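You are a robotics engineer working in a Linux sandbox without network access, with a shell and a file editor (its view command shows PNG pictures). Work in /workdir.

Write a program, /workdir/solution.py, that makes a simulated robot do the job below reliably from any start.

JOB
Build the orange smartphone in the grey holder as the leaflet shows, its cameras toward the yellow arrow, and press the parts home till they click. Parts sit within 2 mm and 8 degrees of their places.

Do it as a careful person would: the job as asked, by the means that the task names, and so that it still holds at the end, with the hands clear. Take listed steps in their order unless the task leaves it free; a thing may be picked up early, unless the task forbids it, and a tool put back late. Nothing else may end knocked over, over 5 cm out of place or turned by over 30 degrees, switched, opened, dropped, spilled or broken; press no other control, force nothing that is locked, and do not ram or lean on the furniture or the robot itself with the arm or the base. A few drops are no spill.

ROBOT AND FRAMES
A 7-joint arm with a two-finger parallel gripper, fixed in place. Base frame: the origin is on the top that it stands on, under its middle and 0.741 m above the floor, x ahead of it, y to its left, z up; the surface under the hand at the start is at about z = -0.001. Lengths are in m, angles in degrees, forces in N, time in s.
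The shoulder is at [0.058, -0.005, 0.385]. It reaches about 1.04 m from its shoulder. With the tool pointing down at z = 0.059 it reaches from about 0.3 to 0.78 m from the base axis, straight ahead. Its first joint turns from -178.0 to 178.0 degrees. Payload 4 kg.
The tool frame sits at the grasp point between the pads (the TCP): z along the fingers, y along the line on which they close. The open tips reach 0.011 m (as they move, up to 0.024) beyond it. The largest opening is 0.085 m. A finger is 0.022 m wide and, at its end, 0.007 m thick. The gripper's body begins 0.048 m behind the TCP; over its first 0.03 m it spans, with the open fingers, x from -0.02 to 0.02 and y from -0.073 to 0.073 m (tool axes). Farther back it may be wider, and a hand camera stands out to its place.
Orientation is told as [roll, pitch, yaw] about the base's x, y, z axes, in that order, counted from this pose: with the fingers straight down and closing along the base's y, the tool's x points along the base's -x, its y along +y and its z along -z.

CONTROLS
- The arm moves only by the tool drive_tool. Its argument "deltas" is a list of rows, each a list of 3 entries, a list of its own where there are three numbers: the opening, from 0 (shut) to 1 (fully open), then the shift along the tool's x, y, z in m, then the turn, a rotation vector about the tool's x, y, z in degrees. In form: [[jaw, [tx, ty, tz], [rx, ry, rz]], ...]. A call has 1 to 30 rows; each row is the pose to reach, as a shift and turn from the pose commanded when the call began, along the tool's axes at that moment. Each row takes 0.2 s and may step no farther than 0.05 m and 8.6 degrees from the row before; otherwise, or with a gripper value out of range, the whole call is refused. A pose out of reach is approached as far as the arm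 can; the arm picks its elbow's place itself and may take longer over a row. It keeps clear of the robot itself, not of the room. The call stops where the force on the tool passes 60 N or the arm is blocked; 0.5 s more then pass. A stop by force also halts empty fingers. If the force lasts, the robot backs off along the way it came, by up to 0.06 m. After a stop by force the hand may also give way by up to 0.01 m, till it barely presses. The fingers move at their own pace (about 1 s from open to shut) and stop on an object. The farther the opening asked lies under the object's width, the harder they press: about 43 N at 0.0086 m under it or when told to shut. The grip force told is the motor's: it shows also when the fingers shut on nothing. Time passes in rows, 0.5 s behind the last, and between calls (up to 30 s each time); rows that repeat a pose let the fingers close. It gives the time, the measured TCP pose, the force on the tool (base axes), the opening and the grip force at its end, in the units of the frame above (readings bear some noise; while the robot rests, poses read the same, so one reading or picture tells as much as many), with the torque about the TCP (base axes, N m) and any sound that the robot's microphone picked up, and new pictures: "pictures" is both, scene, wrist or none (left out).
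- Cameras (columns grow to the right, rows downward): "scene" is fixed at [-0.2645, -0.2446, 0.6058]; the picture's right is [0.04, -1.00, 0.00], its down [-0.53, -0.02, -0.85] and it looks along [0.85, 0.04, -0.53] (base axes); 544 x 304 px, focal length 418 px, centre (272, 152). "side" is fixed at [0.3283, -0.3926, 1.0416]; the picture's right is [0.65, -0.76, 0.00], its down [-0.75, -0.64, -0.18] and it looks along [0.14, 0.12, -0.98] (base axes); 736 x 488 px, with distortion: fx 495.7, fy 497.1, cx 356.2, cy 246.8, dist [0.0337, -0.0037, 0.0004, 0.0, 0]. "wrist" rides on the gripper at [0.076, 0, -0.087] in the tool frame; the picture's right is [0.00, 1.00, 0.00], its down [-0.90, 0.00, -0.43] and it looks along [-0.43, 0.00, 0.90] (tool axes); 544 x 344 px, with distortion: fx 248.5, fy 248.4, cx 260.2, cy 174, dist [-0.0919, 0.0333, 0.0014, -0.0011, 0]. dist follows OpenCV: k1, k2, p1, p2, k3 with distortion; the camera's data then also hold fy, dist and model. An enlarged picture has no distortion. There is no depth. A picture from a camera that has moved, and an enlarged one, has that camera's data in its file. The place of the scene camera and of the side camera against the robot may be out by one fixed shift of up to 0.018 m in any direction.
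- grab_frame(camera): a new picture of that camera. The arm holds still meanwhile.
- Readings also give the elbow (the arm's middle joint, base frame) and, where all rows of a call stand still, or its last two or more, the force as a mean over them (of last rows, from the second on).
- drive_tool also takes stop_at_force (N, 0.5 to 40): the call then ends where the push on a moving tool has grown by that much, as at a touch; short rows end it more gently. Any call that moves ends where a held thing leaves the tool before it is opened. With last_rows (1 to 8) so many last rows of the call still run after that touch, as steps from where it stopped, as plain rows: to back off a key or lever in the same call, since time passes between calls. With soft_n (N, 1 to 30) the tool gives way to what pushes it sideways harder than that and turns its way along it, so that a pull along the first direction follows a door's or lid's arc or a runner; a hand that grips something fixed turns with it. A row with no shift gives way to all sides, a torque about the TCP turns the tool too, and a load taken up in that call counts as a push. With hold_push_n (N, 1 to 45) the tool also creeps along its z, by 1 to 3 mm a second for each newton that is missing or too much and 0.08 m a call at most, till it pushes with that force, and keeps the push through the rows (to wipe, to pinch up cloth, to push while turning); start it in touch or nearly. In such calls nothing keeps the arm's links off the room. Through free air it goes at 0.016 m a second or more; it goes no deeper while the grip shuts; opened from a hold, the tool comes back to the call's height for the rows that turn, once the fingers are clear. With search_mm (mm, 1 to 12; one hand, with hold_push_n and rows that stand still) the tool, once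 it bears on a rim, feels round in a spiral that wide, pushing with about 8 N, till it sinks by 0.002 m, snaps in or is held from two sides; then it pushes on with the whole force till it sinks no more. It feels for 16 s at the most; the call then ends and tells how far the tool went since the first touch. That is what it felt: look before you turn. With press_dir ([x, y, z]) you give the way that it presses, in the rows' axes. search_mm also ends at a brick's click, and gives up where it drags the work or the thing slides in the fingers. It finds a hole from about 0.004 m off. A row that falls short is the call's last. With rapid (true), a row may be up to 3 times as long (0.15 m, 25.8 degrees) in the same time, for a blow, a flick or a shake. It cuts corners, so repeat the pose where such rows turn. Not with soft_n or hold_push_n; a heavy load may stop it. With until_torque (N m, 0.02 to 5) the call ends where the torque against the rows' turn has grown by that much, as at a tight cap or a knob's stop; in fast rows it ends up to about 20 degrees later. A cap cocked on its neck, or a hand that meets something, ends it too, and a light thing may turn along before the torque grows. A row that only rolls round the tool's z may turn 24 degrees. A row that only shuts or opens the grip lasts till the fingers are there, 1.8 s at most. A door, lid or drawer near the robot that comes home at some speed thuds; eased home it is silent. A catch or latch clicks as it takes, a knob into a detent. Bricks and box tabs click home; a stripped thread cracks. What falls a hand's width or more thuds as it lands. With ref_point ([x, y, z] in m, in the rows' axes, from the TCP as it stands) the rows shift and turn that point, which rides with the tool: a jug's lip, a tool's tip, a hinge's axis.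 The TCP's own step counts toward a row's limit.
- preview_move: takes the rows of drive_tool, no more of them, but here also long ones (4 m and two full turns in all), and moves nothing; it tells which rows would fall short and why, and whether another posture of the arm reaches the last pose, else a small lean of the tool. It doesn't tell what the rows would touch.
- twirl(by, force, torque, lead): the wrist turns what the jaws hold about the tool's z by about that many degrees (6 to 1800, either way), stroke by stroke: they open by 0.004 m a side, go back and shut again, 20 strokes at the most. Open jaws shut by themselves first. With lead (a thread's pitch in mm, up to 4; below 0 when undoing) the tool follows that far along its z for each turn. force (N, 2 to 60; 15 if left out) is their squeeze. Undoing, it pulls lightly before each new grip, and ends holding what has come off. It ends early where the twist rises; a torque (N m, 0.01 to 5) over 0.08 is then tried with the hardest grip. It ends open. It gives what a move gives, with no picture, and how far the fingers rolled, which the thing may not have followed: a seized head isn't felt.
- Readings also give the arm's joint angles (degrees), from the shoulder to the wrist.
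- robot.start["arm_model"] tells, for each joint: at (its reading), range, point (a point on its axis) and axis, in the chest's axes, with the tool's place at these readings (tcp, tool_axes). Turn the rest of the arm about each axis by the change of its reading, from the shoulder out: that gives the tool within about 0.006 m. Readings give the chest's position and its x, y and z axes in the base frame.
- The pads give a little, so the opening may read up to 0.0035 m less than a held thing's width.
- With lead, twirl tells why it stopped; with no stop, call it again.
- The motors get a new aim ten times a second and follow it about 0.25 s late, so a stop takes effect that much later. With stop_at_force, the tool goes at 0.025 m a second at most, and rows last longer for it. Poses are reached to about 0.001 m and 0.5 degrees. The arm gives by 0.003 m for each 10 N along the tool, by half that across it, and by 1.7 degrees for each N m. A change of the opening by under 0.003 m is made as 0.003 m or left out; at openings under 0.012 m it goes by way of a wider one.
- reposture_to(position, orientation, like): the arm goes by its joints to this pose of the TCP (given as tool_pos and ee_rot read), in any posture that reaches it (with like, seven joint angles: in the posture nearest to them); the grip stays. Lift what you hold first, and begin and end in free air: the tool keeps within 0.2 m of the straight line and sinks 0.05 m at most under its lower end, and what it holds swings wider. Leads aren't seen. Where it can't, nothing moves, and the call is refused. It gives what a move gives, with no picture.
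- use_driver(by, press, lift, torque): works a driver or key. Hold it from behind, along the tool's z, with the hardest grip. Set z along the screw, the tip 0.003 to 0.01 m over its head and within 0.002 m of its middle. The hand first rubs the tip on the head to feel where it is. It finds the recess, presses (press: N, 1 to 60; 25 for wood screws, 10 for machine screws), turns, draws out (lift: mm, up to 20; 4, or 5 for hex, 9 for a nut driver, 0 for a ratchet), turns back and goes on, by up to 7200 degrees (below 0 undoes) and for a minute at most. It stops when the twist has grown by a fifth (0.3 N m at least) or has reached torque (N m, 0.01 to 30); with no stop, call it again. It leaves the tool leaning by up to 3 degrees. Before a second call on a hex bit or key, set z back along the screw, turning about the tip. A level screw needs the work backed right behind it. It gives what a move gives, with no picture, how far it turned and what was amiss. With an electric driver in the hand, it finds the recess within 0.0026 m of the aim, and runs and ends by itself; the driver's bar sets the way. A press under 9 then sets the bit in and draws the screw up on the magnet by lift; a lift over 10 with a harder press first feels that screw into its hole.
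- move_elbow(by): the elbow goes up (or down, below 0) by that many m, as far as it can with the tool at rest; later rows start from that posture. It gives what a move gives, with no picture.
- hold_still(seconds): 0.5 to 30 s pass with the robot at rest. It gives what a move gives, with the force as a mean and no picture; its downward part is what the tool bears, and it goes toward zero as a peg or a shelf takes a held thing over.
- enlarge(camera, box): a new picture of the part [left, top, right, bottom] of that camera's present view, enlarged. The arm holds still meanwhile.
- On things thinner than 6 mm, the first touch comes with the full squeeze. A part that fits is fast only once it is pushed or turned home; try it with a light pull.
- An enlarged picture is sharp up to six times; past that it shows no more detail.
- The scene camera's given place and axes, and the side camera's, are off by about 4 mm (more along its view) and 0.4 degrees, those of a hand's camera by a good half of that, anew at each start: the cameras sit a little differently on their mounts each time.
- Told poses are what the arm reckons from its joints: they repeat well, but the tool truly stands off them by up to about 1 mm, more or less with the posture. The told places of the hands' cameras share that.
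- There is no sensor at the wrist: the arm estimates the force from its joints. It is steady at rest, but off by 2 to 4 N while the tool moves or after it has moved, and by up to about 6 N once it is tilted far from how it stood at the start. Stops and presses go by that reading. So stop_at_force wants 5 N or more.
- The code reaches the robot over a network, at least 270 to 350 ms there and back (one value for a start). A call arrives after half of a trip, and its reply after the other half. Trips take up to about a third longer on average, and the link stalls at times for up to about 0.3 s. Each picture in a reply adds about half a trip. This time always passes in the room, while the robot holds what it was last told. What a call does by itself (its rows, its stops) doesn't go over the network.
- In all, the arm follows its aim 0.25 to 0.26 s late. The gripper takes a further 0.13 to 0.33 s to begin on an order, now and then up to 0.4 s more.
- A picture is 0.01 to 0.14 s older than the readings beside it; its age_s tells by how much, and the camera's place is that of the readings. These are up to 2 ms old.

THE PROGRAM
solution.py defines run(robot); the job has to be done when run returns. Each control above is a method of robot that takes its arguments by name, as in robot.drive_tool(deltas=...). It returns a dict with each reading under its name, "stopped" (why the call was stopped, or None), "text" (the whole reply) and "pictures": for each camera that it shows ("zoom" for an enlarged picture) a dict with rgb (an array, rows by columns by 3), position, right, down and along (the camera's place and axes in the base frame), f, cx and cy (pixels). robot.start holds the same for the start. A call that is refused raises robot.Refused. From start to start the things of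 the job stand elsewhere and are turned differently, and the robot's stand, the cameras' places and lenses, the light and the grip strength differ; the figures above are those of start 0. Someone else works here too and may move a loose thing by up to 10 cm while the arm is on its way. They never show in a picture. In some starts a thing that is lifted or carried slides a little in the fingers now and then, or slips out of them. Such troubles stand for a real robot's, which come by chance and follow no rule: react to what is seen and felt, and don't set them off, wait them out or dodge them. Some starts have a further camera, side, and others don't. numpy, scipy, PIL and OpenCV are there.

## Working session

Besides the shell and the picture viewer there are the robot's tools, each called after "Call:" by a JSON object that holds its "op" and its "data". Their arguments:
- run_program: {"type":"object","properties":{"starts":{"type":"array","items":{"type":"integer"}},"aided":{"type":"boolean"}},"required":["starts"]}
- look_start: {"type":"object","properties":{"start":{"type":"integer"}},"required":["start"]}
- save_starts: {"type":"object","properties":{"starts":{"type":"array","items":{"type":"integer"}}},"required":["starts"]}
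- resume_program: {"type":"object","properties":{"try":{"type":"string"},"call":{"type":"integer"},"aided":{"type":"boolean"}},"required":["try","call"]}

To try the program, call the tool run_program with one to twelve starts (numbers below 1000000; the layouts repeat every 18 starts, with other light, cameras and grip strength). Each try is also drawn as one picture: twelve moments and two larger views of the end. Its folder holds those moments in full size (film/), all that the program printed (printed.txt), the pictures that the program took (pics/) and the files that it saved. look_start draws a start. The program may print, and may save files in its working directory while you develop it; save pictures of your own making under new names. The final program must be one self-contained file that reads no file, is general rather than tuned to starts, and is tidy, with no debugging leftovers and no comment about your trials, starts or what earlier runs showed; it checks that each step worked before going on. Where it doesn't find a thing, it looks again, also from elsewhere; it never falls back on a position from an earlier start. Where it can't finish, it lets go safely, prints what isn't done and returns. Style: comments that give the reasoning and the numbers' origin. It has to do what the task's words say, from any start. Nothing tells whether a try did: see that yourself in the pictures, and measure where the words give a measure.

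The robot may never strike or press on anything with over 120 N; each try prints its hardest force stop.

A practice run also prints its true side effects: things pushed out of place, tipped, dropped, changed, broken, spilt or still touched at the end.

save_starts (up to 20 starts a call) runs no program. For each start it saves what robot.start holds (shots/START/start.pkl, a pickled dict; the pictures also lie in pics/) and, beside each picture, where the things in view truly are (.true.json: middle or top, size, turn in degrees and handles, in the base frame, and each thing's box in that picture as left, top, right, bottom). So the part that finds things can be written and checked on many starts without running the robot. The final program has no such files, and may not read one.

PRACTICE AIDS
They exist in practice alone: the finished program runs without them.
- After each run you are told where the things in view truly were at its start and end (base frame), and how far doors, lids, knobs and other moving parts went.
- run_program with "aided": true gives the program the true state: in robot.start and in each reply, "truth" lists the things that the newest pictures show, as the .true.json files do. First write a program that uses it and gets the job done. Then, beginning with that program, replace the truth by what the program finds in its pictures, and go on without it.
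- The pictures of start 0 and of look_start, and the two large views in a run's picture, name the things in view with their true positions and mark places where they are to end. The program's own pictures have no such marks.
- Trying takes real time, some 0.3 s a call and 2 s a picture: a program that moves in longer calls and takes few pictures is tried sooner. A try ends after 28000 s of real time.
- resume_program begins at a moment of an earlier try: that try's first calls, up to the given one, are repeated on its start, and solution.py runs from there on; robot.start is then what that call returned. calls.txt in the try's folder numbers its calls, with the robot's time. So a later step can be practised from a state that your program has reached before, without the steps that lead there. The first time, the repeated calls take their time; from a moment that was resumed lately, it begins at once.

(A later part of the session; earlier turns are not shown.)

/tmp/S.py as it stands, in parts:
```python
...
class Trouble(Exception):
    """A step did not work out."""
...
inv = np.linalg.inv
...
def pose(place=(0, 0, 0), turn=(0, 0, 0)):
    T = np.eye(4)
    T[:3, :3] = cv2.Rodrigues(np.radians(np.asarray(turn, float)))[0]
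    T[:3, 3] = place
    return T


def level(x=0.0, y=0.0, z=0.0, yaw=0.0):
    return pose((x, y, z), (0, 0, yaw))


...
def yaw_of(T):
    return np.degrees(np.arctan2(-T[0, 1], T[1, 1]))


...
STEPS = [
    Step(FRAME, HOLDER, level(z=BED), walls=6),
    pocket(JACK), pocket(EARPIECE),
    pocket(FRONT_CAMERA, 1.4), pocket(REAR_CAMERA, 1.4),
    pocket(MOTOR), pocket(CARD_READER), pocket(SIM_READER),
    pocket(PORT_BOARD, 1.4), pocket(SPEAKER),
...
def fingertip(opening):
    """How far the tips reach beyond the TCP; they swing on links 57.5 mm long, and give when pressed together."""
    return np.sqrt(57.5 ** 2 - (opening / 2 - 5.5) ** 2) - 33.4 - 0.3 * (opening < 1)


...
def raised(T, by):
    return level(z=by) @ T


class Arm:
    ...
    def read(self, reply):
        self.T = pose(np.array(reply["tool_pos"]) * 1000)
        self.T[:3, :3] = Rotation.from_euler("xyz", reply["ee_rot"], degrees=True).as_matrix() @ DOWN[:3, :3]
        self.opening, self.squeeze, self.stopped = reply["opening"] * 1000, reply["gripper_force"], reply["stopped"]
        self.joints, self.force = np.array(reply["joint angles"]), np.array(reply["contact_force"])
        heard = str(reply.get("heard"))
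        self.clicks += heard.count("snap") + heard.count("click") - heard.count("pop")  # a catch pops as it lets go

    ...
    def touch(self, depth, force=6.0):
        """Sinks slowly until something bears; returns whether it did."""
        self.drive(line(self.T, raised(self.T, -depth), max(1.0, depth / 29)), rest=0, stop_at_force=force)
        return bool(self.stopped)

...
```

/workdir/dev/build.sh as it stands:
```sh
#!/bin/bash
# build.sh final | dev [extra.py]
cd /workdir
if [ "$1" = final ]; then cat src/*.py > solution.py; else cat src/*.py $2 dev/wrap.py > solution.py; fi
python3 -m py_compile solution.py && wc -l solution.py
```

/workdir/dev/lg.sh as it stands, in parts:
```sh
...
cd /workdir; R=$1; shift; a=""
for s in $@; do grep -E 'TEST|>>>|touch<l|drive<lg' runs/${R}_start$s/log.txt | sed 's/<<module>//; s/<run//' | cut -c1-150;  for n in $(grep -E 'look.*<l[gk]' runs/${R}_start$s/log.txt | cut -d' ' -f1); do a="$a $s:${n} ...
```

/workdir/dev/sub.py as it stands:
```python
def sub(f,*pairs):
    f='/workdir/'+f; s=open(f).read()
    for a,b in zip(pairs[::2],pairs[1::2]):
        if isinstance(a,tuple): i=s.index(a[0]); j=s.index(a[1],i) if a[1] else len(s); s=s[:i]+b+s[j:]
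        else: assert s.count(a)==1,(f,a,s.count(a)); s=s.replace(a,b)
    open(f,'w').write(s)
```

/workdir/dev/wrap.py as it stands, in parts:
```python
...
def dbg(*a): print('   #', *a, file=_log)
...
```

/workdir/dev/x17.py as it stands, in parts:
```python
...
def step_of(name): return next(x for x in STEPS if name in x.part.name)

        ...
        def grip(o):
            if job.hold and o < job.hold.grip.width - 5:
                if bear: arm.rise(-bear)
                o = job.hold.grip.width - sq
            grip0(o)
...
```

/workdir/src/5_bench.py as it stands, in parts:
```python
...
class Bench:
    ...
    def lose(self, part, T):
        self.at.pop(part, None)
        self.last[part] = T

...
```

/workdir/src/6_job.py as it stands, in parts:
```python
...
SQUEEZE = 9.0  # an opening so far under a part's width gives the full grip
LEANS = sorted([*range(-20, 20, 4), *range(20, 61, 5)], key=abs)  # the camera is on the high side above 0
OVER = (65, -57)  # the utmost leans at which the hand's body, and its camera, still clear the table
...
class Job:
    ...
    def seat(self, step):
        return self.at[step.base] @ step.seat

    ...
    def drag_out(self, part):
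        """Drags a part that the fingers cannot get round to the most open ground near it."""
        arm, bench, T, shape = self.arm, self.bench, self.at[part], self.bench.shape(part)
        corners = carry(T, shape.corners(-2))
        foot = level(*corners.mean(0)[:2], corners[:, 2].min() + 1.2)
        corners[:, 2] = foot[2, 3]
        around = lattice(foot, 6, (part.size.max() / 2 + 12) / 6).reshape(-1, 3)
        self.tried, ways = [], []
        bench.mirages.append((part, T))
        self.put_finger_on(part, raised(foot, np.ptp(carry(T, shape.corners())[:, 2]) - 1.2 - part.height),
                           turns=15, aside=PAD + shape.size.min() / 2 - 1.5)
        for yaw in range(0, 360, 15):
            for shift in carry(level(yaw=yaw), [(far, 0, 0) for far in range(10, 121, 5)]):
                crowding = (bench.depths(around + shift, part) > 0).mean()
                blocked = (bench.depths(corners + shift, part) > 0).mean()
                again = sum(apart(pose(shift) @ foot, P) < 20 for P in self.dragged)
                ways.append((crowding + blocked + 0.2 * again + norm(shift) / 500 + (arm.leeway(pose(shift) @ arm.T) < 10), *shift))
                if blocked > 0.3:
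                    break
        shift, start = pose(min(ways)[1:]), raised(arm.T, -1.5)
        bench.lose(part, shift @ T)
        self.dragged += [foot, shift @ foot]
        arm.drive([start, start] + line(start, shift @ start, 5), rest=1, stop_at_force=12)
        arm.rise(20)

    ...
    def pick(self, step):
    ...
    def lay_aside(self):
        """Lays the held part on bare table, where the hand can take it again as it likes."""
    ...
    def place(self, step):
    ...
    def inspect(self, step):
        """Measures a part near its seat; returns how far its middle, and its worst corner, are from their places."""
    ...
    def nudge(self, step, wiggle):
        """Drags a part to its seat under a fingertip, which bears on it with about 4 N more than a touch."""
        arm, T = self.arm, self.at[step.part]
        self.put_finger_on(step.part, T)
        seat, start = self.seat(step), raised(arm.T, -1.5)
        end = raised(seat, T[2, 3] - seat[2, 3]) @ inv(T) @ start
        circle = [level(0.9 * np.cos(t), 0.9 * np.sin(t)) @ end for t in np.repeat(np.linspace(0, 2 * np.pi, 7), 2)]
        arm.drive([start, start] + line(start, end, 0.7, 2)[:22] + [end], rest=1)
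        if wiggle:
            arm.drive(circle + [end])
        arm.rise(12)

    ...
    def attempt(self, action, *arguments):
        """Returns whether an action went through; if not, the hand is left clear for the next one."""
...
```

View /tmp/m.png

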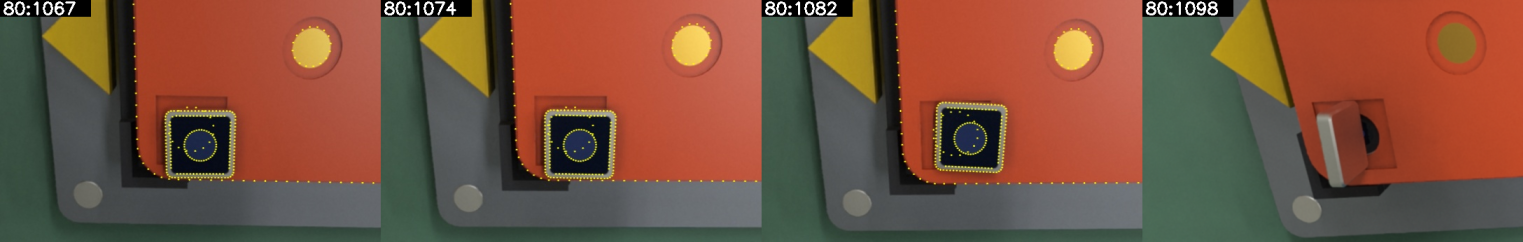

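```bash
cd /workdir; python3 - <<'E'
exec(open('dev/sub.py').read())
sub('src/6_job.py',
"""LEANS = sorted""","""BEAR = 1.5  # a fingertip that drags a part is sent so far below the touch; the arm gives 1 mm for about 2.5 N
LEANS = sorted""",
"pose(min(ways)[1:]), raised(arm.T, -1.5)","pose(min(ways)[1:]), raised(arm.T, -BEAR)",
"seat, start = self.seat(step), raised(arm.T, -1.5)","seat, start = self.seat(step), raised(arm.T, -BEAR)",
"Drags a part to its seat under a fingertip, which bears on it with about 4 N more than a touch.","Drags a part to its seat under a fingertip.")
E
cat >> dev/x17.py <<'E'

def until_built(job, name, tries=12):
    step = step_of(name)
    for k in range(tries):
        if step in job.built: return True
        job.attempt(job.fit_part, step)
    return step in job.built

def x_nudge(job, pre, name, count):
    global BEAR
    for n in pre: until_built(job, n)
    step = step_of(name); seat0 = step.seat; rng = np.random.default_rng()
    def put():
        job.pick(step)
        if not job.hold.direct: job.lay_aside(); raise Trouble('aside')
        job.place(step)
    for j in range(count):
        if os.path.exists('/workdir/STOP'): break
        dbg('RES ======', step.part.name, 'call', _N[0])
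        a, r = rng.uniform(0, 7), rng.uniform(2.8, 5); BEAR = (1.5, 3.0)[j % 2]
        step.seat = level(r * np.cos(a), r * np.sin(a)) @ seat0 @ level(yaw=rng.uniform(-8, 8))
        tries = next((k for k in range(10) if job.attempt(put)), 'fail'); step.seat = seat0; out = []; n0 = _N[0]
        try:
            for k in range(5):
                m, c = job.inspect(step); d = inv(job.seat(step)) @ job.at[step.part]; out.append('(%.1f,%.1f,%.0f|%.1f)' % (*d[:2, 3], yaw_of(d), m))
                if m < 0.8 and (c < 1 or not step.part.folds) or k == 4: break
                job.nudge(step, wiggle=k > 0)
        except Trouble as t: out.append(str(t)); job.attempt(lambda: 0)
        dbg('TEST', name, n0, 'tries', tries, 'bear', BEAR, *out)
        if tries == 'fail': break

def x_toss(job, pre, names, where=None):
    rng = np.random.default_rng()
    for n in pre: until_built(job, n)
    for name in names:
        if os.path.exists('/workdir/STOP'): break
        step = step_of(name); dbg('RES ======', 'TOSS ' + step.part.name, 'call', _N[0]); n0 = _N[0]
        if where == 'side':
            def side():
                global LEANS
                keep = LEANS; LEANS = [45, 40, 35, 30]
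                try: job.pick(step)
                finally: LEANS = keep
                job.hold.release = job.hold.grip.lean - 88; job.lay_aside(); job.bench.lose(step.part, job.at[step.part])
            job.attempt(side)
        else: job.attempt(toss, job, step, rng, where)
        ok = until_built(job, name, 14); dbg('TEST', name, n0, _N[0] - n0, 'ok' if ok else 'FAILED')
        if not ok: STEPS[:] = [x for x in STEPS if x is not step and x.base is not step.part]
E
cat > dev/cfg.json <<'E'
{"tries":99,"real":2700,"calls":1300,"groups":{
"102":["nudge",["frame","cover"],"glass",14],
"104":["nudge",["frame","cover"],"glass",14],
"105":["nudge",["frame","rear","cover"],"glass",14],
"111":["nudge",["frame","cover"],"sensor",14],
"101":["nudge",["frame","main","large"],"small",14],
"103":["nudge",["frame","main","large"],"small",14],
"106":["grip","glass",[[9,0],[9,4]],10],
"107":["grip","small",[[9,0],[9,4]],10],
"108":["toss",["frame"],["jack","earpiece","front","rear","motor","memory","sim","speaker"],"side"],
"109":["toss",["frame"],["front","rear","motor","jack","earpiece","memory","sim","speaker"],"side"],
"110":["toss",["frame"],["jack","earpiece","front","rear","motor","memory","sim","speaker"],"plate"],
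"112":["toss",["frame"],["jack","earpiece","front","rear","motor","memory","sim","speaker"]]}}
E
rm -rf runs/081*/pics runs/082*/pics STOP; dev/build.sh dev dev/x17.py
```

```text
2146 solution.py
```

Call:
{"op": "run_program", "data": {"starts": [101,102,103,104,105,106,107,108,109,110,111,112], "aided": true}}

```text
start 101: the program ran to its end; ended at 1265 s after 619 calls; force stops 0; side effects: none; picture: runs/083_start101/film.png
truly, at the start (base frame, m): small phone frame middle [0.187, -0.353, 0.006], turned -69.0 degrees; phone earpiece middle [0.345, -0.261, 0.006], turned -69.0 degrees; headphone jack middle [0.313, -0.177, 0.007], turned -69.0 degrees; sim reader middle [0.212, -0.264, 0.006], turned -69.0 degrees; memory card reader middle [0.196, -0.221, 0.006], turned -69.0 degrees; vibration motor middle [0.161, -0.283, 0.006], turned -69.0 degrees; phone loudspeaker middle [0.217, -0.581, 0.007], turned -89.0 degrees; rear camera middle [0.361, -0.304, 0.007], turned -69.0 degrees; front camera middle [0.328, -0.218, 0.006], turned -69.0 degrees; small main board middle [0.299, -0.308, 0.006], turned -69.0 degrees; large shield middle [0.274, -0.243, 0.006], turned -69.0 degrees; small shield middle [0.256, -0.196, 0.006], turned -69.0 degrees; charging port board middle [0.101, -0.266, 0.007], turned -69.0 degrees; small phone battery middle [0.142, -0.59, 0.007], turned -89.0 degrees; wide board bracket middle [0.34, -0.354, -0.002], turned 31.0 degrees; narrow antenna bracket middle [0.367, -0.599, 0.004], turned -89.0 degrees
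truly, at the end (base frame, m): small phone frame middle [0.298, -0.474, 0.019], turned -90.0 degrees; phone earpiece middle [0.345, -0.261, 0.006], turned -69.0 degrees; headphone jack middle [0.313, -0.177, 0.007], turned -69.0 degrees; sim reader middle [0.212, -0.264, 0.006], turned -69.0 degrees; memory card reader middle [0.196, -0.221, 0.006], turned -69.0 degrees; vibration motor middle [0.161, -0.284, 0.006], turned -69.0 degrees; phone loudspeaker middle [0.217, -0.581, 0.007], turned -89.0 degrees; rear camera middle [0.361, -0.304, 0.007], turned -69.0 degrees; front camera middle [0.328, -0.218, 0.006], turned -69.0 degrees; small main board middle [0.33, -0.474, 0.021], turned -90.0 degrees; large shield middle [0.33, -0.464, 0.023], turned -90.0 degrees; small shield middle [0.33, -0.485, 0.023], turned -92.0 degrees; charging port board middle [0.101, -0.266, 0.007], turned -69.0 degrees; small phone battery middle [0.142, -0.59, 0.007], turned -89.0 degrees; wide board bracket middle [0.34, -0.354, -0.002], turned 31.0 degrees; narrow antenna bracket middle [0.367, -0.599, 0.004], turned -89.0 degrees
calls 619 real 2046 cpu 350

start 102: the program ran to its end; ended at 1439 s after 687 calls; force stops 0; side effects: none; picture: runs/083_start102/film.png
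truly, at the start (base frame, m): small phone frame middle [0.293, 0.1, 0.007], turned -136.0 degrees; phone earpiece middle [0.44, -0.008, 0.006], turned -136.0 degrees; headphone jack middle [0.505, 0.055, 0.007], turned -136.0 degrees; sim reader middle [0.384, 0.112, 0.006], turned -136.0 degrees; memory card reader middle [0.417, 0.145, 0.006], turned -136.0 degrees; vibration motor middle [0.346, 0.152, 0.006], turned -136.0 degrees; phone loudspeaker middle [0.213, -0.181, 0.007], turned -136.0 degrees; rear camera middle [0.408, -0.04, 0.007], turned -136.0 degrees; front camera middle [0.473, 0.024, 0.007], turned -136.0 degrees; small main board middle [0.378, 0.016, 0.006], turned -136.0 degrees; large shield middle [0.428, 0.065, 0.006], turned -136.0 degrees; small shield middle [0.464, 0.1, 0.006], turned -136.0 degrees; charging port board middle [0.338, 0.214, 0.007], turned -136.0 degrees; small phone battery middle [0.156, -0.132, 0.007], turned -136.0 degrees; wide board bracket middle [0.156, -0.385, 0.002], turned 175.0 degrees; narrow antenna bracket middle [0.302, -0.303, 0.004], turned -136.0 degrees
truly, at the end (base frame, m): small phone frame middle [0.392, -0.083, 0.003], turned -117.0 degrees; phone earpiece middle [0.44, -0.008, 0.006], turned -136.0 degrees; headphone jack middle [0.505, 0.055, 0.007], turned -136.0 degrees; sim reader middle [0.384, 0.112, 0.006], turned -136.0 degrees; memory card reader middle [0.417, 0.145, 0.006], turned -136.0 degrees; vibration motor middle [0.346, 0.152, 0.006], turned -136.0 degrees; phone loudspeaker middle [0.213, -0.181, 0.007], turned -136.0 degrees; rear camera middle [0.407, -0.04, 0.007], turned -136.0 degrees; front camera middle [0.473, 0.024, 0.007], turned -136.0 degrees; small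 main board middle [0.378, 0.016, 0.006], turned -136.0 degrees; large shield middle [0.428, 0.065, 0.006], turned -136.0 degrees; small shield middle [0.464, 0.099, 0.006], turned -136.0 degrees; charging port board middle [0.338, 0.214, 0.007], turned -136.0 degrees; small phone battery middle [0.156, -0.132, 0.007], turned -136.0 degrees; wide board bracket middle [0.437, -0.059, 0.004], turned -168.0 degrees; narrow antenna bracket middle [0.302, -0.303, 0.004], turned -136.0 degrees
calls 687 real 2449 cpu 480

start 103: the program ran to its end; ended at 1428 s after 765 calls; force stops 0; side effects: none; picture: runs/083_start103/film.png
truly, at the start (base frame, m): small phone frame middle [0.378, 0.108, 0.006], turned -112.0 degrees; phone earpiece middle [0.556, 0.069, 0.006], turned -112.0 degrees; headphone jack middle [0.59, 0.152, 0.006], turned -112.0 degrees; sim reader middle [0.457, 0.156, 0.006], turned -112.0 degrees; memory card reader middle [0.474, 0.199, 0.006], turned -112.0 degrees; vibration motor middle [0.406, 0.176, 0.006], turned -112.0 degrees; phone loudspeaker middle [0.289, -0.111, 0.006], turned -125.0 degrees; rear camera middle [0.539, 0.026, 0.006], turned -112.0 degrees; front camera middle [0.573, 0.111, 0.006], turned -112.0 degrees; small main board middle [0.49, 0.065, 0.005], turned -112.0 degrees; large shield middle [0.516, 0.13, 0.005], turned -112.0 degrees; small shield middle [0.535, 0.176, 0.005], turned -112.0 degrees; charging port board middle [0.373, 0.23, 0.006], turned -112.0 degrees; small phone battery middle [0.224, -0.074, 0.006], turned -125.0 degrees; wide board bracket middle [0.301, -0.327, -0.005], turned 101.0 degrees; narrow antenna bracket middle [0.4, -0.214, 0.003], turned -125.0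 degrees
truly, at the end (base frame, m): small phone frame middle [0.373, -0.039, 0.019], turned -125.0 degrees; phone earpiece middle [0.556, 0.069, 0.006], turned -112.0 degrees; headphone jack middle [0.59, 0.152, 0.006], turned -112.0 degrees; sim reader middle [0.457, 0.156, 0.006], turned -112.0 degrees; memory card reader middle [0.474, 0.199, 0.006], turned -112.0 degrees; vibration motor middle [0.406, 0.176, 0.006], turned -112.0 degrees; phone loudspeaker middle [0.289, -0.111, 0.006], turned -125.0 degrees; rear camera middle [0.539, 0.026, 0.006], turned -112.0 degrees; front camera middle [0.573, 0.111, 0.006], turned -112.0 degrees; small main board middle [0.399, -0.058, 0.021], turned -126.0 degrees; large shield middle [0.405, -0.049, 0.023], turned -125.0 degrees; small shield middle [0.393, -0.067, 0.023], turned -134.0 degrees; charging port board middle [0.373, 0.23, 0.006], turned -112.0 degrees; small phone battery middle [0.224, -0.074, 0.006], turned -125.0 degrees; wide board bracket middle [0.301, -0.327, -0.005], turned 101.0 degrees; narrow antenna bracket middle [0.4, -0.214, 0.003], turned -125.0 degrees
calls 765 real 2211 cpu 378

start 104: the program ran to its end; ended at 2067 s after 999 calls; force stops 2, the hardest at 60 N; side effects: none; picture: runs/083_start104/film.png
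truly, at the start (base frame, m): small phone frame middle [0.363, 0.162, 0.006], turned -136.0 degrees; phone earpiece middle [0.509, 0.053, 0.005], turned -136.0 degrees; headphone jack middle [0.574, 0.116, 0.006], turned -136.0 degrees; sim reader middle [0.454, 0.174, 0.005], turned -136.0 degrees; memory card reader middle [0.487, 0.206, 0.005], turned -136.0 degrees; vibration motor middle [0.416, 0.213, 0.005], turned -136.0 degrees; phone loudspeaker middle [0.252, -0.123, 0.006], turned -136.0 degrees; rear camera middle [0.476, 0.021, 0.006], turned -136.0 degrees; front camera middle [0.543, 0.085, 0.006], turned -136.0 degrees; small main board middle [0.448, 0.077, 0.005], turned -136.0 degrees; large shield middle [0.498, 0.125, 0.005], turned -136.0 degrees; small shield middle [0.534, 0.16, 0.005], turned -136.0 degrees; charging port board middle [0.409, 0.276, 0.006], turned -136.0 degrees; small phone battery middle [0.195, -0.074, 0.006], turned -136.0 degrees; wide board bracket middle [0.162, 0.08, -0.005], turned -120.0 degrees; narrow antenna bracket middle [0.34, -0.247, 0.003], turned -136.0 degrees
truly, at the end (base frame, m): small phone frame middle [0.495, -0.116, -0.005], turned -30.0 degrees; phone earpiece middle [0.509, 0.053, 0.005], turned -136.0 degrees; headphone jack middle [0.574, 0.116, 0.006], turned -136.0 degrees; sim reader middle [0.454, 0.174, 0.005], turned -136.0 degrees; memory card reader middle [0.487, 0.206, 0.005], turned -136.0 degrees; vibration motor middle [0.416, 0.213, 0.005], turned -136.0 degrees; phone loudspeaker middle [0.252, -0.124, 0.006], turned -136.0 degrees; rear camera middle [0.476, 0.021, 0.006], turned -136.0 degrees; front camera middle [0.543, 0.085, 0.006], turned -136.0 degrees; small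 main board middle [0.448, 0.077, 0.005], turned -136.0 degrees; large shield middle [0.498, 0.125, 0.005], turned -136.0 degrees; small shield middle [0.534, 0.16, 0.005], turned -136.0 degrees; charging port board middle [0.409, 0.276, 0.006], turned -136.0 degrees; small phone battery middle [0.195, -0.074, 0.006], turned -136.0 degrees; wide board bracket middle [0.162, 0.08, -0.005], turned -120.0 degrees; narrow antenna bracket middle [0.34, -0.247, 0.003], turned -136.0 degrees
calls 999 real 2351 cpu 293

start 105: the program ran to its end; ended at 1609 s after 756 calls; force stops 2, the hardest at 60 N; side effects: none; picture: runs/083_start105/film.png
truly, at the start (base frame, m): small phone frame middle [0.348, 0.265, 0.011], turned -116.0 degrees; phone earpiece middle [0.523, 0.213, 0.011], turned -116.0 degrees; headphone jack middle [0.563, 0.294, 0.012], turned -116.0 degrees; sim reader middle [0.43, 0.307, 0.011], turned -116.0 degrees; memory card reader middle [0.45, 0.349, 0.011], turned -116.0 degrees; vibration motor middle [0.381, 0.331, 0.011], turned -116.0 degrees; phone loudspeaker middle [0.271, -0.003, 0.012], turned -121.0 degrees; rear camera middle [0.503, 0.171, 0.012], turned -116.0 degrees; small main board middle [0.457, 0.214, 0.011], turned -116.0 degrees; large shield middle [0.488, 0.277, 0.011], turned -116.0 degrees; small shield middle [0.51, 0.322, 0.011], turned -116.0 degrees; charging port board middle [0.353, 0.388, 0.012], turned -116.0 degrees; small phone battery middle [0.204, 0.03, 0.012], turned -121.0 degrees; wide board bracket middle [0.28, -0.215, 0.005], turned 92.0 degrees; narrow antenna bracket middle [0.388, -0.101, 0.009], turned -121.0 degrees; orange phone cover middle [0.239, -0.222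, 0.002], turned -136.0 degrees
truly, at the end (base frame, m): small phone frame middle [0.469, 0.046, 0.022], turned -85.0 degrees; phone earpiece middle [0.523, 0.213, 0.011], turned -116.0 degrees; headphone jack middle [0.563, 0.294, 0.012], turned -116.0 degrees; sim reader middle [0.43, 0.307, 0.011], turned -116.0 degrees; memory card reader middle [0.451, 0.349, 0.011], turned -116.0 degrees; vibration motor middle [0.381, 0.331, 0.011], turned -116.0 degrees; phone loudspeaker middle [0.271, -0.003, 0.012], turned -121.0 degrees; rear camera middle [0.517, 0.07, 0.014], turned -85.0 degrees; front camera middle [0.543, 0.254, 0.012], turned -116.0 degrees; small main board middle [0.457, 0.214, 0.011], turned -116.0 degrees; large shield middle [0.488, 0.277, 0.011], turned -116.0 degrees; small shield middle [0.51, 0.322, 0.011], turned -116.0 degrees; charging port board middle [0.353, 0.388, 0.012], turned -116.0 degrees; small phone battery middle [0.204, 0.03, 0.012], turned -121.0 degrees; wide board bracket middle [0.294, -0.195, 0.001], turned -116.0 degrees; narrow antenna bracket middle [0.388, -0.101, 0.009], turned -121.0 degrees
calls 757 real 2703 cpu 583

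start 106: the program ran to its end; ended at 1315 s after 645 calls; force stops 0; side effects: none; picture: runs/083_start106/film.png
truly, at the start (base frame, m): small phone frame middle [0.444, 0.192, 0.01], turned 10.0 degrees; phone earpiece middle [0.384, 0.365, 0.01], turned 10.0 degrees; headphone jack middle [0.296, 0.349, 0.01], turned 10.0 degrees; sim reader middle [0.362, 0.234, 0.01], turned 10.0 degrees; memory card reader middle [0.317, 0.226, 0.01], turned 10.0 degrees; vibration motor middle [0.371, 0.18, 0.01], turned 10.0 degrees; phone loudspeaker middle [0.696, 0.191, 0.01], turned -1.0 degrees; rear camera middle [0.43, 0.372, 0.011], turned 10.0 degrees; front camera middle [0.339, 0.357, 0.01], turned 10.0 degrees; small main board middle [0.422, 0.31, 0.01], turned 10.0 degrees; large shield middle [0.353, 0.298, 0.01], turned 10.0 degrees; small shield middle [0.304, 0.29, 0.01], turned 10.0 degrees; charging port board middle [0.342, 0.124, 0.01], turned 10.0 degrees; small phone battery middle [0.702, 0.116, 0.011], turned -1.0 degrees; wide board bracket middle [0.918, 0.349, 0.0], turned 29.0 degrees; narrow antenna bracket middle [0.721, 0.341, 0.007], turned -1.0 degrees
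truly, at the end (base frame, m): small phone frame middle [0.444, 0.192, 0.01], turned 10.0 degrees; phone earpiece middle [0.384, 0.365, 0.01], turned 10.0 degrees; headphone jack middle [0.296, 0.349, 0.01], turned 10.0 degrees; sim reader middle [0.362, 0.234, 0.01], turned 10.0 degrees; memory card reader middle [0.317, 0.226, 0.01], turned 10.0 degrees; vibration motor middle [0.371, 0.18, 0.01], turned 10.0 degrees; phone loudspeaker middle [0.696, 0.191, 0.01], turned -1.0 degrees; rear camera middle [0.43, 0.372, 0.011], turned 10.0 degrees; front camera middle [0.339, 0.357, 0.01], turned 10.0 degrees; small main board middle [0.422, 0.31, 0.01], turned 10.0 degrees; large shield middle [0.353, 0.298, 0.01], turned 10.0 degrees; small shield middle [0.304, 0.29, 0.01], turned 10.0 degrees; charging port board middle [0.342, 0.124, 0.01], turned 10.0 degrees; small phone battery middle [0.702, 0.116, 0.011], turned -1.0 degrees; wide board bracket middle [0.918, 0.349, 0.0], turned 29.0 degrees; narrow antenna bracket middle [0.721, 0.341, 0.007], turned -1.0 degrees
calls 646 real 2700 cpu 670

start 107: the program ran to its end; ended at 1016 s after 502 calls; force stops 0; side effects: none; picture: runs/083_start107/film.png
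truly, at the start (base frame, m): small phone frame middle [0.439, -0.029, 0.012], turned -37.0 degrees; phone earpiece middle [0.523, 0.133, 0.012], turned -37.0 degrees; headphone jack middle [0.452, 0.187, 0.012], turned -37.0 degrees; sim reader middle [0.413, 0.06, 0.012], turned -37.0 degrees; memory card reader middle [0.376, 0.087, 0.012], turned -37.0 degrees; vibration motor middle [0.38, 0.016, 0.012], turned -37.0 degrees; phone loudspeaker middle [0.643, -0.193, 0.012], turned -31.0 degrees; rear camera middle [0.56, 0.105, 0.013], turned -37.0 degrees; front camera middle [0.487, 0.16, 0.012], turned -37.0 degrees; small main board middle [0.51, 0.068, 0.012], turned -37.0 degrees; large shield middle [0.454, 0.11, 0.012], turned -37.0 degrees; small shield middle [0.414, 0.14, 0.012], turned -37.0 degrees; charging port board middle [0.319, -0.001, 0.012], turned -37.0 degrees; small phone battery middle [0.61, -0.261, 0.013], turned -31.0 degrees; wide board bracket middle [0.756, -0.125, 0.006], turned -85.0 degrees; narrow antenna bracket middle [0.739, -0.076, 0.009], turned -31.0 degrees
truly, at the end (base frame, m): small phone frame middle [0.439, -0.029, 0.012], turned -37.0 degrees; phone earpiece middle [0.523, 0.133, 0.012], turned -37.0 degrees; headphone jack middle [0.452, 0.187, 0.012], turned -37.0 degrees; sim reader middle [0.413, 0.06, 0.012], turned -37.0 degrees; memory card reader middle [0.376, 0.087, 0.012], turned -37.0 degrees; vibration motor middle [0.38, 0.016, 0.012], turned -37.0 degrees; phone loudspeaker middle [0.643, -0.193, 0.012], turned -31.0 degrees; rear camera middle [0.56, 0.105, 0.013], turned -37.0 degrees; front camera middle [0.487, 0.16, 0.012], turned -37.0 degrees; small main board middle [0.51, 0.068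, 0.012], turned -37.0 degrees; large shield middle [0.454, 0.11, 0.012], turned -37.0 degrees; small shield middle [0.314, -0.099, 0.001], turned -65.0 degrees; charging port board middle [0.319, -0.001, 0.012], turned -37.0 degrees; small phone battery middle [0.61, -0.261, 0.013], turned -31.0 degrees; wide board bracket middle [0.756, -0.125, 0.006], turned -85.0 degrees; narrow antenna bracket middle [0.739, -0.076, 0.009], turned -31.0 degrees
calls 502 real 995 cpu 89

start 108: the program ran to its end; ended at 1610 s after 669 calls; force stops 0; side effects: none; picture: runs/083_start108/film.png
truly, at the start (base frame, m): small phone frame middle [0.485, 0.094, 0.004], turned 21.0 degrees; phone earpiece middle [0.392, 0.252, 0.004], turned 21.0 degrees; headphone jack middle [0.308, 0.219, 0.004], turned 21.0 degrees; sim reader middle [0.396, 0.119, 0.004], turned 21.0 degrees; memory card reader middle [0.353, 0.103, 0.004], turned 21.0 degrees; vibration motor middle [0.416, 0.068, 0.004], turned 21.0 degrees; phone loudspeaker middle [0.701, 0.11, 0.004], turned -10.0 degrees; rear camera middle [0.435, 0.268, 0.005], turned 21.0 degrees; front camera middle [0.349, 0.235, 0.004], turned 21.0 degrees; small main board middle [0.44, 0.206, 0.003], turned 21.0 degrees; large shield middle [0.374, 0.18, 0.004], turned 21.0 degrees; small shield middle [0.328, 0.162, 0.004], turned 21.0 degrees; charging port board middle [0.398, 0.007, 0.004], turned 21.0 degrees; small phone battery middle [0.695, 0.035, 0.004], turned -10.0 degrees; wide board bracket middle [0.787, 0.088, -0.005], turned 28.0 degrees; narrow antenna bracket middle [0.75, 0.254, 0.001], turned -10.0 degrees
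truly, at the end (base frame, m): small phone frame middle [0.603, 0.225, 0.017], turned -5.0 degrees; phone earpiece middle [0.606, 0.278, 0.019], turned -5.0 degrees; headphone jack middle [0.63, 0.273, 0.02], turned -5.0 degrees; sim reader middle [0.625, 0.229, 0.019], turned -5.0 degrees; memory card reader middle [0.623, 0.207, 0.019], turned -5.0 degrees; vibration motor middle [0.621, 0.191, 0.019], turned 6.0 degrees; phone loudspeaker middle [0.614, 0.174, 0.02], turned 175.0 degrees; rear camera middle [0.59, 0.278, 0.02], turned 85.0 degrees; front camera middle [0.62, 0.277, 0.02], turned 86.0 degrees; small main board middle [0.44, 0.206, 0.003], turned 21.0 degrees; large shield middle [0.375, 0.18, 0.004], turned 21.0 degrees; small shield middle [0.328, 0.162, 0.004], turned 21.0 degrees; charging port board middle [0.398, 0.007, 0.004], turned 21.0 degrees; small phone battery middle [0.695, 0.035, 0.004], turned -10.0 degrees; wide board bracket middle [0.787, 0.088, -0.005], turned 28.0 degrees; narrow antenna bracket middle [0.75, 0.254, 0.001], turned -10.0 degrees
calls 669 real 2015 cpu 295

start 109: the program ran to its end; ended at 2103 s after 757 calls; force stops 0; side effects: ph earpiece is still touched; picture: runs/083_start109/film.png
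truly, at the start (base frame, m): small phone frame middle [0.408, -0.133, 0.007], turned -44.0 degrees; phone earpiece middle [0.511, 0.017, 0.007], turned -44.0 degrees; headphone jack middle [0.446, 0.08, 0.007], turned -44.0 degrees; sim reader middle [0.392, -0.042, 0.007], turned -44.0 degrees; memory card reader middle [0.359, -0.01, 0.007], turned -44.0 degrees; vibration motor middle [0.354, -0.082, 0.007], turned -44.0 degrees; phone loudspeaker middle [0.5, -0.407, 0.007], turned -60.0 degrees; rear camera middle [0.544, -0.014, 0.007], turned -44.0 degrees; front camera middle [0.478, 0.049, 0.007], turned -44.0 degrees; small main board middle [0.489, -0.045, 0.006], turned -44.0 degrees; large shield middle [0.439, 0.003, 0.006], turned -44.0 degrees; small shield middle [0.403, 0.038, 0.006], turned -44.0 degrees; charging port board middle [0.292, -0.092, 0.007], turned -44.0 degrees; small phone battery middle [0.439, -0.45, 0.007], turned -60.0 degrees; wide board bracket middle [0.411, -0.304, -0.004], turned 153.0 degrees; narrow antenna bracket middle [0.64, -0.35, 0.004], turned -60.0 degrees
truly, at the end (base frame, m): small phone frame middle [0.525, -0.228, 0.02], turned -56.0 degrees; phone earpiece middle [0.7, -0.273, 0.049], turned 132.0 degrees; headphone jack middle [0.579, -0.218, 0.022], turned -57.0 degrees; sim reader middle [0.393, -0.042, 0.007], turned -44.0 degrees; memory card reader middle [0.359, -0.01, 0.007], turned -44.0 degrees; vibration motor middle [0.51, -0.263, 0.022], turned 153.0 degrees; phone loudspeaker middle [0.5, -0.407, 0.007], turned -60.0 degrees; rear camera middle [0.557, -0.184, 0.023], turned -56.0 degrees; front camera middle [0.576, -0.208, 0.022], turned -147.0 degrees; small main board middle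 [0.49, -0.045, 0.006], turned -44.0 degrees; large shield middle [0.439, 0.003, 0.006], turned -44.0 degrees; small shield middle [0.403, 0.038, 0.006], turned -44.0 degrees; charging port board middle [0.292, -0.091, 0.007], turned -44.0 degrees; small phone battery middle [0.439, -0.45, 0.007], turned -60.0 degrees; wide board bracket middle [0.411, -0.304, -0.004], turned 153.0 degrees; narrow antenna bracket middle [0.64, -0.35, 0.004], turned -60.0 degrees
calls 758 real 2711 cpu 511

start 110: the program ran to its end; ended at 1599 s after 589 calls; force stops 0; side effects: none; picture: runs/083_start110/film.png
truly, at the start (base frame, m): small phone frame middle [0.473, 0.1, 0.007], turned 3.0 degrees; phone earpiece middle [0.434, 0.278, 0.007], turned 3.0 degrees; headphone jack middle [0.344, 0.273, 0.007], turned 3.0 degrees; sim reader middle [0.397, 0.151, 0.007], turned 3.0 degrees; memory card reader middle [0.351, 0.148, 0.007], turned 3.0 degrees; vibration motor middle [0.399, 0.096, 0.007], turned 3.0 degrees; phone loudspeaker middle [0.706, 0.151, 0.007], turned -16.0 degrees; rear camera middle [0.48, 0.28, 0.008], turned 3.0 degrees; front camera middle [0.388, 0.275, 0.007], turned 3.0 degrees; small main board middle [0.465, 0.219, 0.006], turned 3.0 degrees; large shield middle [0.395, 0.216, 0.007], turned 3.0 degrees; small shield middle [0.345, 0.213, 0.007], turned 3.0 degrees; charging port board middle [0.364, 0.044, 0.007], turned 3.0 degrees; small phone battery middle [0.692, 0.077, 0.007], turned -16.0 degrees; wide board bracket middle [0.686, 0.257, 0.004], turned 145.0 degrees; narrow antenna bracket middle [0.768, 0.289, 0.004], turned -16.0 degrees
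truly, at the end (base frame, m): small phone frame middle [0.607, 0.19, 0.02], turned -11.0 degrees; phone earpiece middle [0.614, 0.243, 0.022], turned 169.0 degrees; headphone jack middle [0.637, 0.235, 0.023], turned -11.0 degrees; sim reader middle [0.397, 0.151, 0.007], turned 3.0 degrees; memory card reader middle [0.351, 0.148, 0.007], turned 3.0 degrees; vibration motor middle [0.399, 0.096, 0.007], turned 3.0 degrees; phone loudspeaker middle [0.72, 0.167, 0.007], turned -20.0 degrees; rear camera middle [0.668, 0.223, 0.0], turned 79.0 degrees; front camera middle [0.628, 0.24, 0.023], turned 168.0 degrees; small main board middle [0.465, 0.219, 0.006], turned 3.0 degrees; large shield middle [0.395, 0.216, 0.007], turned 3.0 degrees; small shield middle [0.345, 0.213, 0.007], turned 3.0 degrees; charging port board middle [0.364, 0.044, 0.007], turned 3.0 degrees; small phone battery middle [0.702, 0.093, 0.007], turned -19.0 degrees; wide board bracket middle [0.695, 0.266, 0.004], turned 163.0 degrees; narrow antenna bracket middle [0.789, 0.302, 0.004], turned -19.0 degrees
calls 590 real 2702 cpu 615

start 111: the program ran to its end; ended at 2088 s after 1104 calls; force stops 0; side effects: none; picture: runs/083_start111/film.png
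truly, at the start (base frame, m): small phone frame middle [0.315, 0.206, 0.005], turned -117.0 degrees; phone earpiece middle [0.489, 0.153, 0.005], turned -117.0 degrees; headphone jack middle [0.529, 0.233, 0.005], turned -117.0 degrees; sim reader middle [0.397, 0.248, 0.005], turned -117.0 degrees; memory card reader middle [0.418, 0.289, 0.005], turned -117.0 degrees; vibration motor middle [0.348, 0.272, 0.005], turned -117.0 degrees; phone loudspeaker middle [0.309, -0.073, 0.005], turned -123.0 degrees; rear camera middle [0.469, 0.111, 0.006], turned -117.0 degrees; front camera middle [0.51, 0.194, 0.005], turned -117.0 degrees; small main board middle [0.423, 0.154, 0.004], turned -117.0 degrees; large shield middle [0.454, 0.217, 0.004], turned -117.0 degrees; small shield middle [0.477, 0.262, 0.004], turned -117.0 degrees; charging port board middle [0.32, 0.329, 0.005], turned -117.0 degrees; small phone battery middle [0.242, -0.038, 0.005], turned -123.0 degrees; wide board bracket middle [0.491, -0.055, -0.006], turned -138.0 degrees; narrow antenna bracket middle [0.422, -0.174, 0.002], turned -123.0 degrees
truly, at the end (base frame, m): small phone frame middle [0.39, 0.014, 0.018], turned -123.0 degrees; phone earpiece middle [0.489, 0.153, 0.005], turned -117.0 degrees; headphone jack middle [0.529, 0.233, 0.005], turned -117.0 degrees; sim reader middle [0.397, 0.248, 0.005], turned -117.0 degrees; memory card reader middle [0.418, 0.289, 0.005], turned -117.0 degrees; vibration motor middle [0.348, 0.272, 0.005], turned -117.0 degrees; phone loudspeaker middle [0.309, -0.073, 0.005], turned -123.0 degrees; rear camera middle [0.469, 0.111, 0.006], turned -117.0 degrees; front camera middle [0.51, 0.194, 0.005], turned -117.0 degrees; small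 main board middle [0.423, 0.154, 0.004], turned -117.0 degrees; large shield middle [0.454, 0.217, 0.004], turned -117.0 degrees; small shield middle [0.477, 0.262, 0.004], turned -117.0 degrees; charging port board middle [0.32, 0.329, 0.005], turned -117.0 degrees; small phone battery middle [0.242, -0.038, 0.005], turned -123.0 degrees; wide board bracket middle [0.491, -0.055, -0.006], turned -138.0 degrees; narrow antenna bracket middle [0.422, -0.174, 0.002], turned -123.0 degrees
calls 1105 real 2700 cpu 478

start 112: the program ran to its end; ended at 1820 s after 773 calls; force stops 0; side effects: none; picture: runs/083_start112/film.png
truly, at the start (base frame, m): small phone frame middle [0.199, -0.34, 0.011], turned -63.0 degrees; phone earpiece middle [0.346, -0.231, 0.011], turned -63.0 degrees; headphone jack middle [0.305, -0.151, 0.011], turned -63.0 degrees; sim reader middle [0.215, -0.249, 0.011], turned -63.0 degrees; memory card reader middle [0.194, -0.208, 0.011], turned -63.0 degrees; vibration motor middle [0.166, -0.274, 0.011], turned -63.0 degrees; phone loudspeaker middle [0.303, -0.548, 0.011], turned -85.0 degrees; rear camera middle [0.367, -0.272, 0.012], turned -63.0 degrees; front camera middle [0.325, -0.19, 0.011], turned -63.0 degrees; small main board middle [0.305, -0.283, 0.01], turned -63.0 degrees; large shield middle [0.273, -0.221, 0.011], turned -63.0 degrees; small shield middle [0.251, -0.176, 0.011], turned -63.0 degrees; charging port board middle [0.104, -0.263, 0.011], turned -63.0 degrees; small phone battery middle [0.229, -0.561, 0.011], turned -85.0 degrees; wide board bracket middle [0.248, -0.462, 0.006], turned 64.0 degrees; narrow antenna bracket middle [0.454, -0.556, 0.008], turned -85.0 degrees
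truly, at the end (base frame, m): small phone frame middle [0.342, -0.428, 0.024], turned -83.0 degrees; phone earpiece middle [0.394, -0.42, 0.026], turned -83.0 degrees; headphone jack middle [0.394, -0.444, 0.027], turned -83.0 degrees; sim reader middle [0.35, -0.448, 0.026], turned 97.0 degrees; memory card reader middle [0.328, -0.451, 0.026], turned -82.0 degrees; vibration motor middle [0.313, -0.453, 0.026], turned -72.0 degrees; phone loudspeaker middle [0.294, -0.449, 0.027], turned -83.0 degrees; rear camera middle [0.39, -0.404, 0.027], turned 8.0 degrees; front camera middle [0.396, -0.434, 0.027], turned 8.0 degrees; small main board middle [0.305, -0.283, 0.01], turned -63.0 degrees; large shield middle [0.273, -0.221, 0.011], turned -63.0 degrees; small shield middle [0.251, -0.176, 0.011], turned -63.0 degrees; charging port board middle [0.104, -0.263, 0.011], turned -63.0 degrees; small phone battery middle [0.229, -0.561, 0.011], turned -85.0 degrees; wide board bracket middle [0.248, -0.462, 0.006], turned 65.0 degrees; narrow antenna bracket middle [0.454, -0.556, 0.008], turned -85.0 degrees
calls 773 real 2293 cpu 355
```

```bash
cd /workdir; for s in 102 104 105 111 101 103 106 107 108 109 110 112; do echo "== $s"; grep -h "TEST" runs/083_start$s/log.txt | sed 's/ *# TEST //' | cut -c1-170; done
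```

```text
== 102
glass 234 tries 0 bear 1.5 (-0.6,2.7,8|2.7) (-0.0,-0.5,-0|0.5)
glass 272 tries 0 bear 3.0 (1.3,-4.5,2|4.7) (-0.0,-0.0,-2|0.0)
glass 675 tries fail bear 1.5 the camera glass is not where it was
== 104
glass 251 tries 0 bear 1.5 (3.6,1.6,-9|3.9) the arm stopped in row 4: the force on the tool passed its limit at 60 N (the readings are from after the stop); the commanded
glass 274 tries 0 bear 3.0 (-2.5,-3.8,5|4.6) the arm stopped in row 7: the force on the tool passed its limit at 60 N (the readings are from after the stop); the commande
glass 301 tries 0 bear 1.5 (0.9,-3.0,-4|3.1) (-0.0,-0.0,-1|0.0)
glass 333 tries 0 bear 3.0 (1.2,-3.5,1|3.7) (-0.0,0.1,0|0.1)
glass 366 tries 0 bear 1.5 (0.2,1.4,2|1.4) (1.1,-0.6,-0|1.3) (0.3,-0.4,-3|0.5)
glass 432 tries 0 bear 3.0 the orange cover is not where it was
glass 987 tries fail bear 1.5 the camera glass is not where it was
== 105
glass 228 tries 0 bear 1.5 (2.5,-1.9,-5|3.1) (2.9,-4.1,-2|5.0) (-0.0,0.3,-4|0.3)
== 111
sensor 226 tries 0 bear 1.5 (0.0,3.5,0|3.5) (0.3,-0.1,0|0.3)
sensor 271 tries 0 bear 3.0 (-4.7,0.0,0|4.7) (-3.8,1.0,0|3.9) (-0.2,0.1,0|0.2)
== 101
small 248 tries 0 bear 1.5 (2.3,2.5,-5|3.4) (0.1,-0.3,-2|0.3)
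small 611 tries fail bear 3.0 (-0.2,0.0,-2|0.2)
== 103
small 263 tries 0 bear 1.5 (-1.3,-4.0,-3|4.2) (0.1,0.2,-1|0.2)
small 726 tries fail bear 3.0 (-0.2,-0.1,-9|0.2) (-0.2,-0.1,-9|0.2) (-0.2,-0.1,-9|0.3) (-0.2,-0.1,-9|0.2) (-0.2,-0.1,-9|0.2)
== 106
== 107
small (9, 0) ok32N0.0 ok32N0.0 ok31N-0.0 ok40N-0.0 ok39N-0.0 ok31N0.0 ok40N0.0 ok32N0.0 ok39N-0.0 ok38N-0.0
small (9, 4) ok40N-0.0 ok32N0.0 ok31N-0.0 ok32N-0.0 ok35N-0.0 ok31N-0.0 ok32N-0.0 ok30N-0.0 ok32N-0.0 ok36N-0.0
== 108
jack 158 87 ok
earpiece 245 48 ok
front 293 46 ok
rear 339 59 ok
motor 398 62 ok
memory 460 49 ok
sim 509 57 ok
speaker 566 97 ok
== 109
front 189 144 ok
rear 333 174 ok
motor 507 95 ok
jack 602 105 ok
    ok = until_built(job, name, 14); dbg('TEST', name, n0, _N[0] - n0, 'ok' if ok else 'FAILED')
== 110
jack 146 205 ok
earpiece 351 72 ok
front 423 113 ok
    ok = until_built(job, name, 14); dbg('TEST', name, n0, _N[0] - n0, 'ok' if ok else 'FAILED')
== 112
jack 99 82 ok
earpiece 181 93 ok
front 274 186 ok
rear 460 61 ok
motor 521 51 ok
memory 572 80 ok
sim 652 54 ok
speaker 706 61 ok
```

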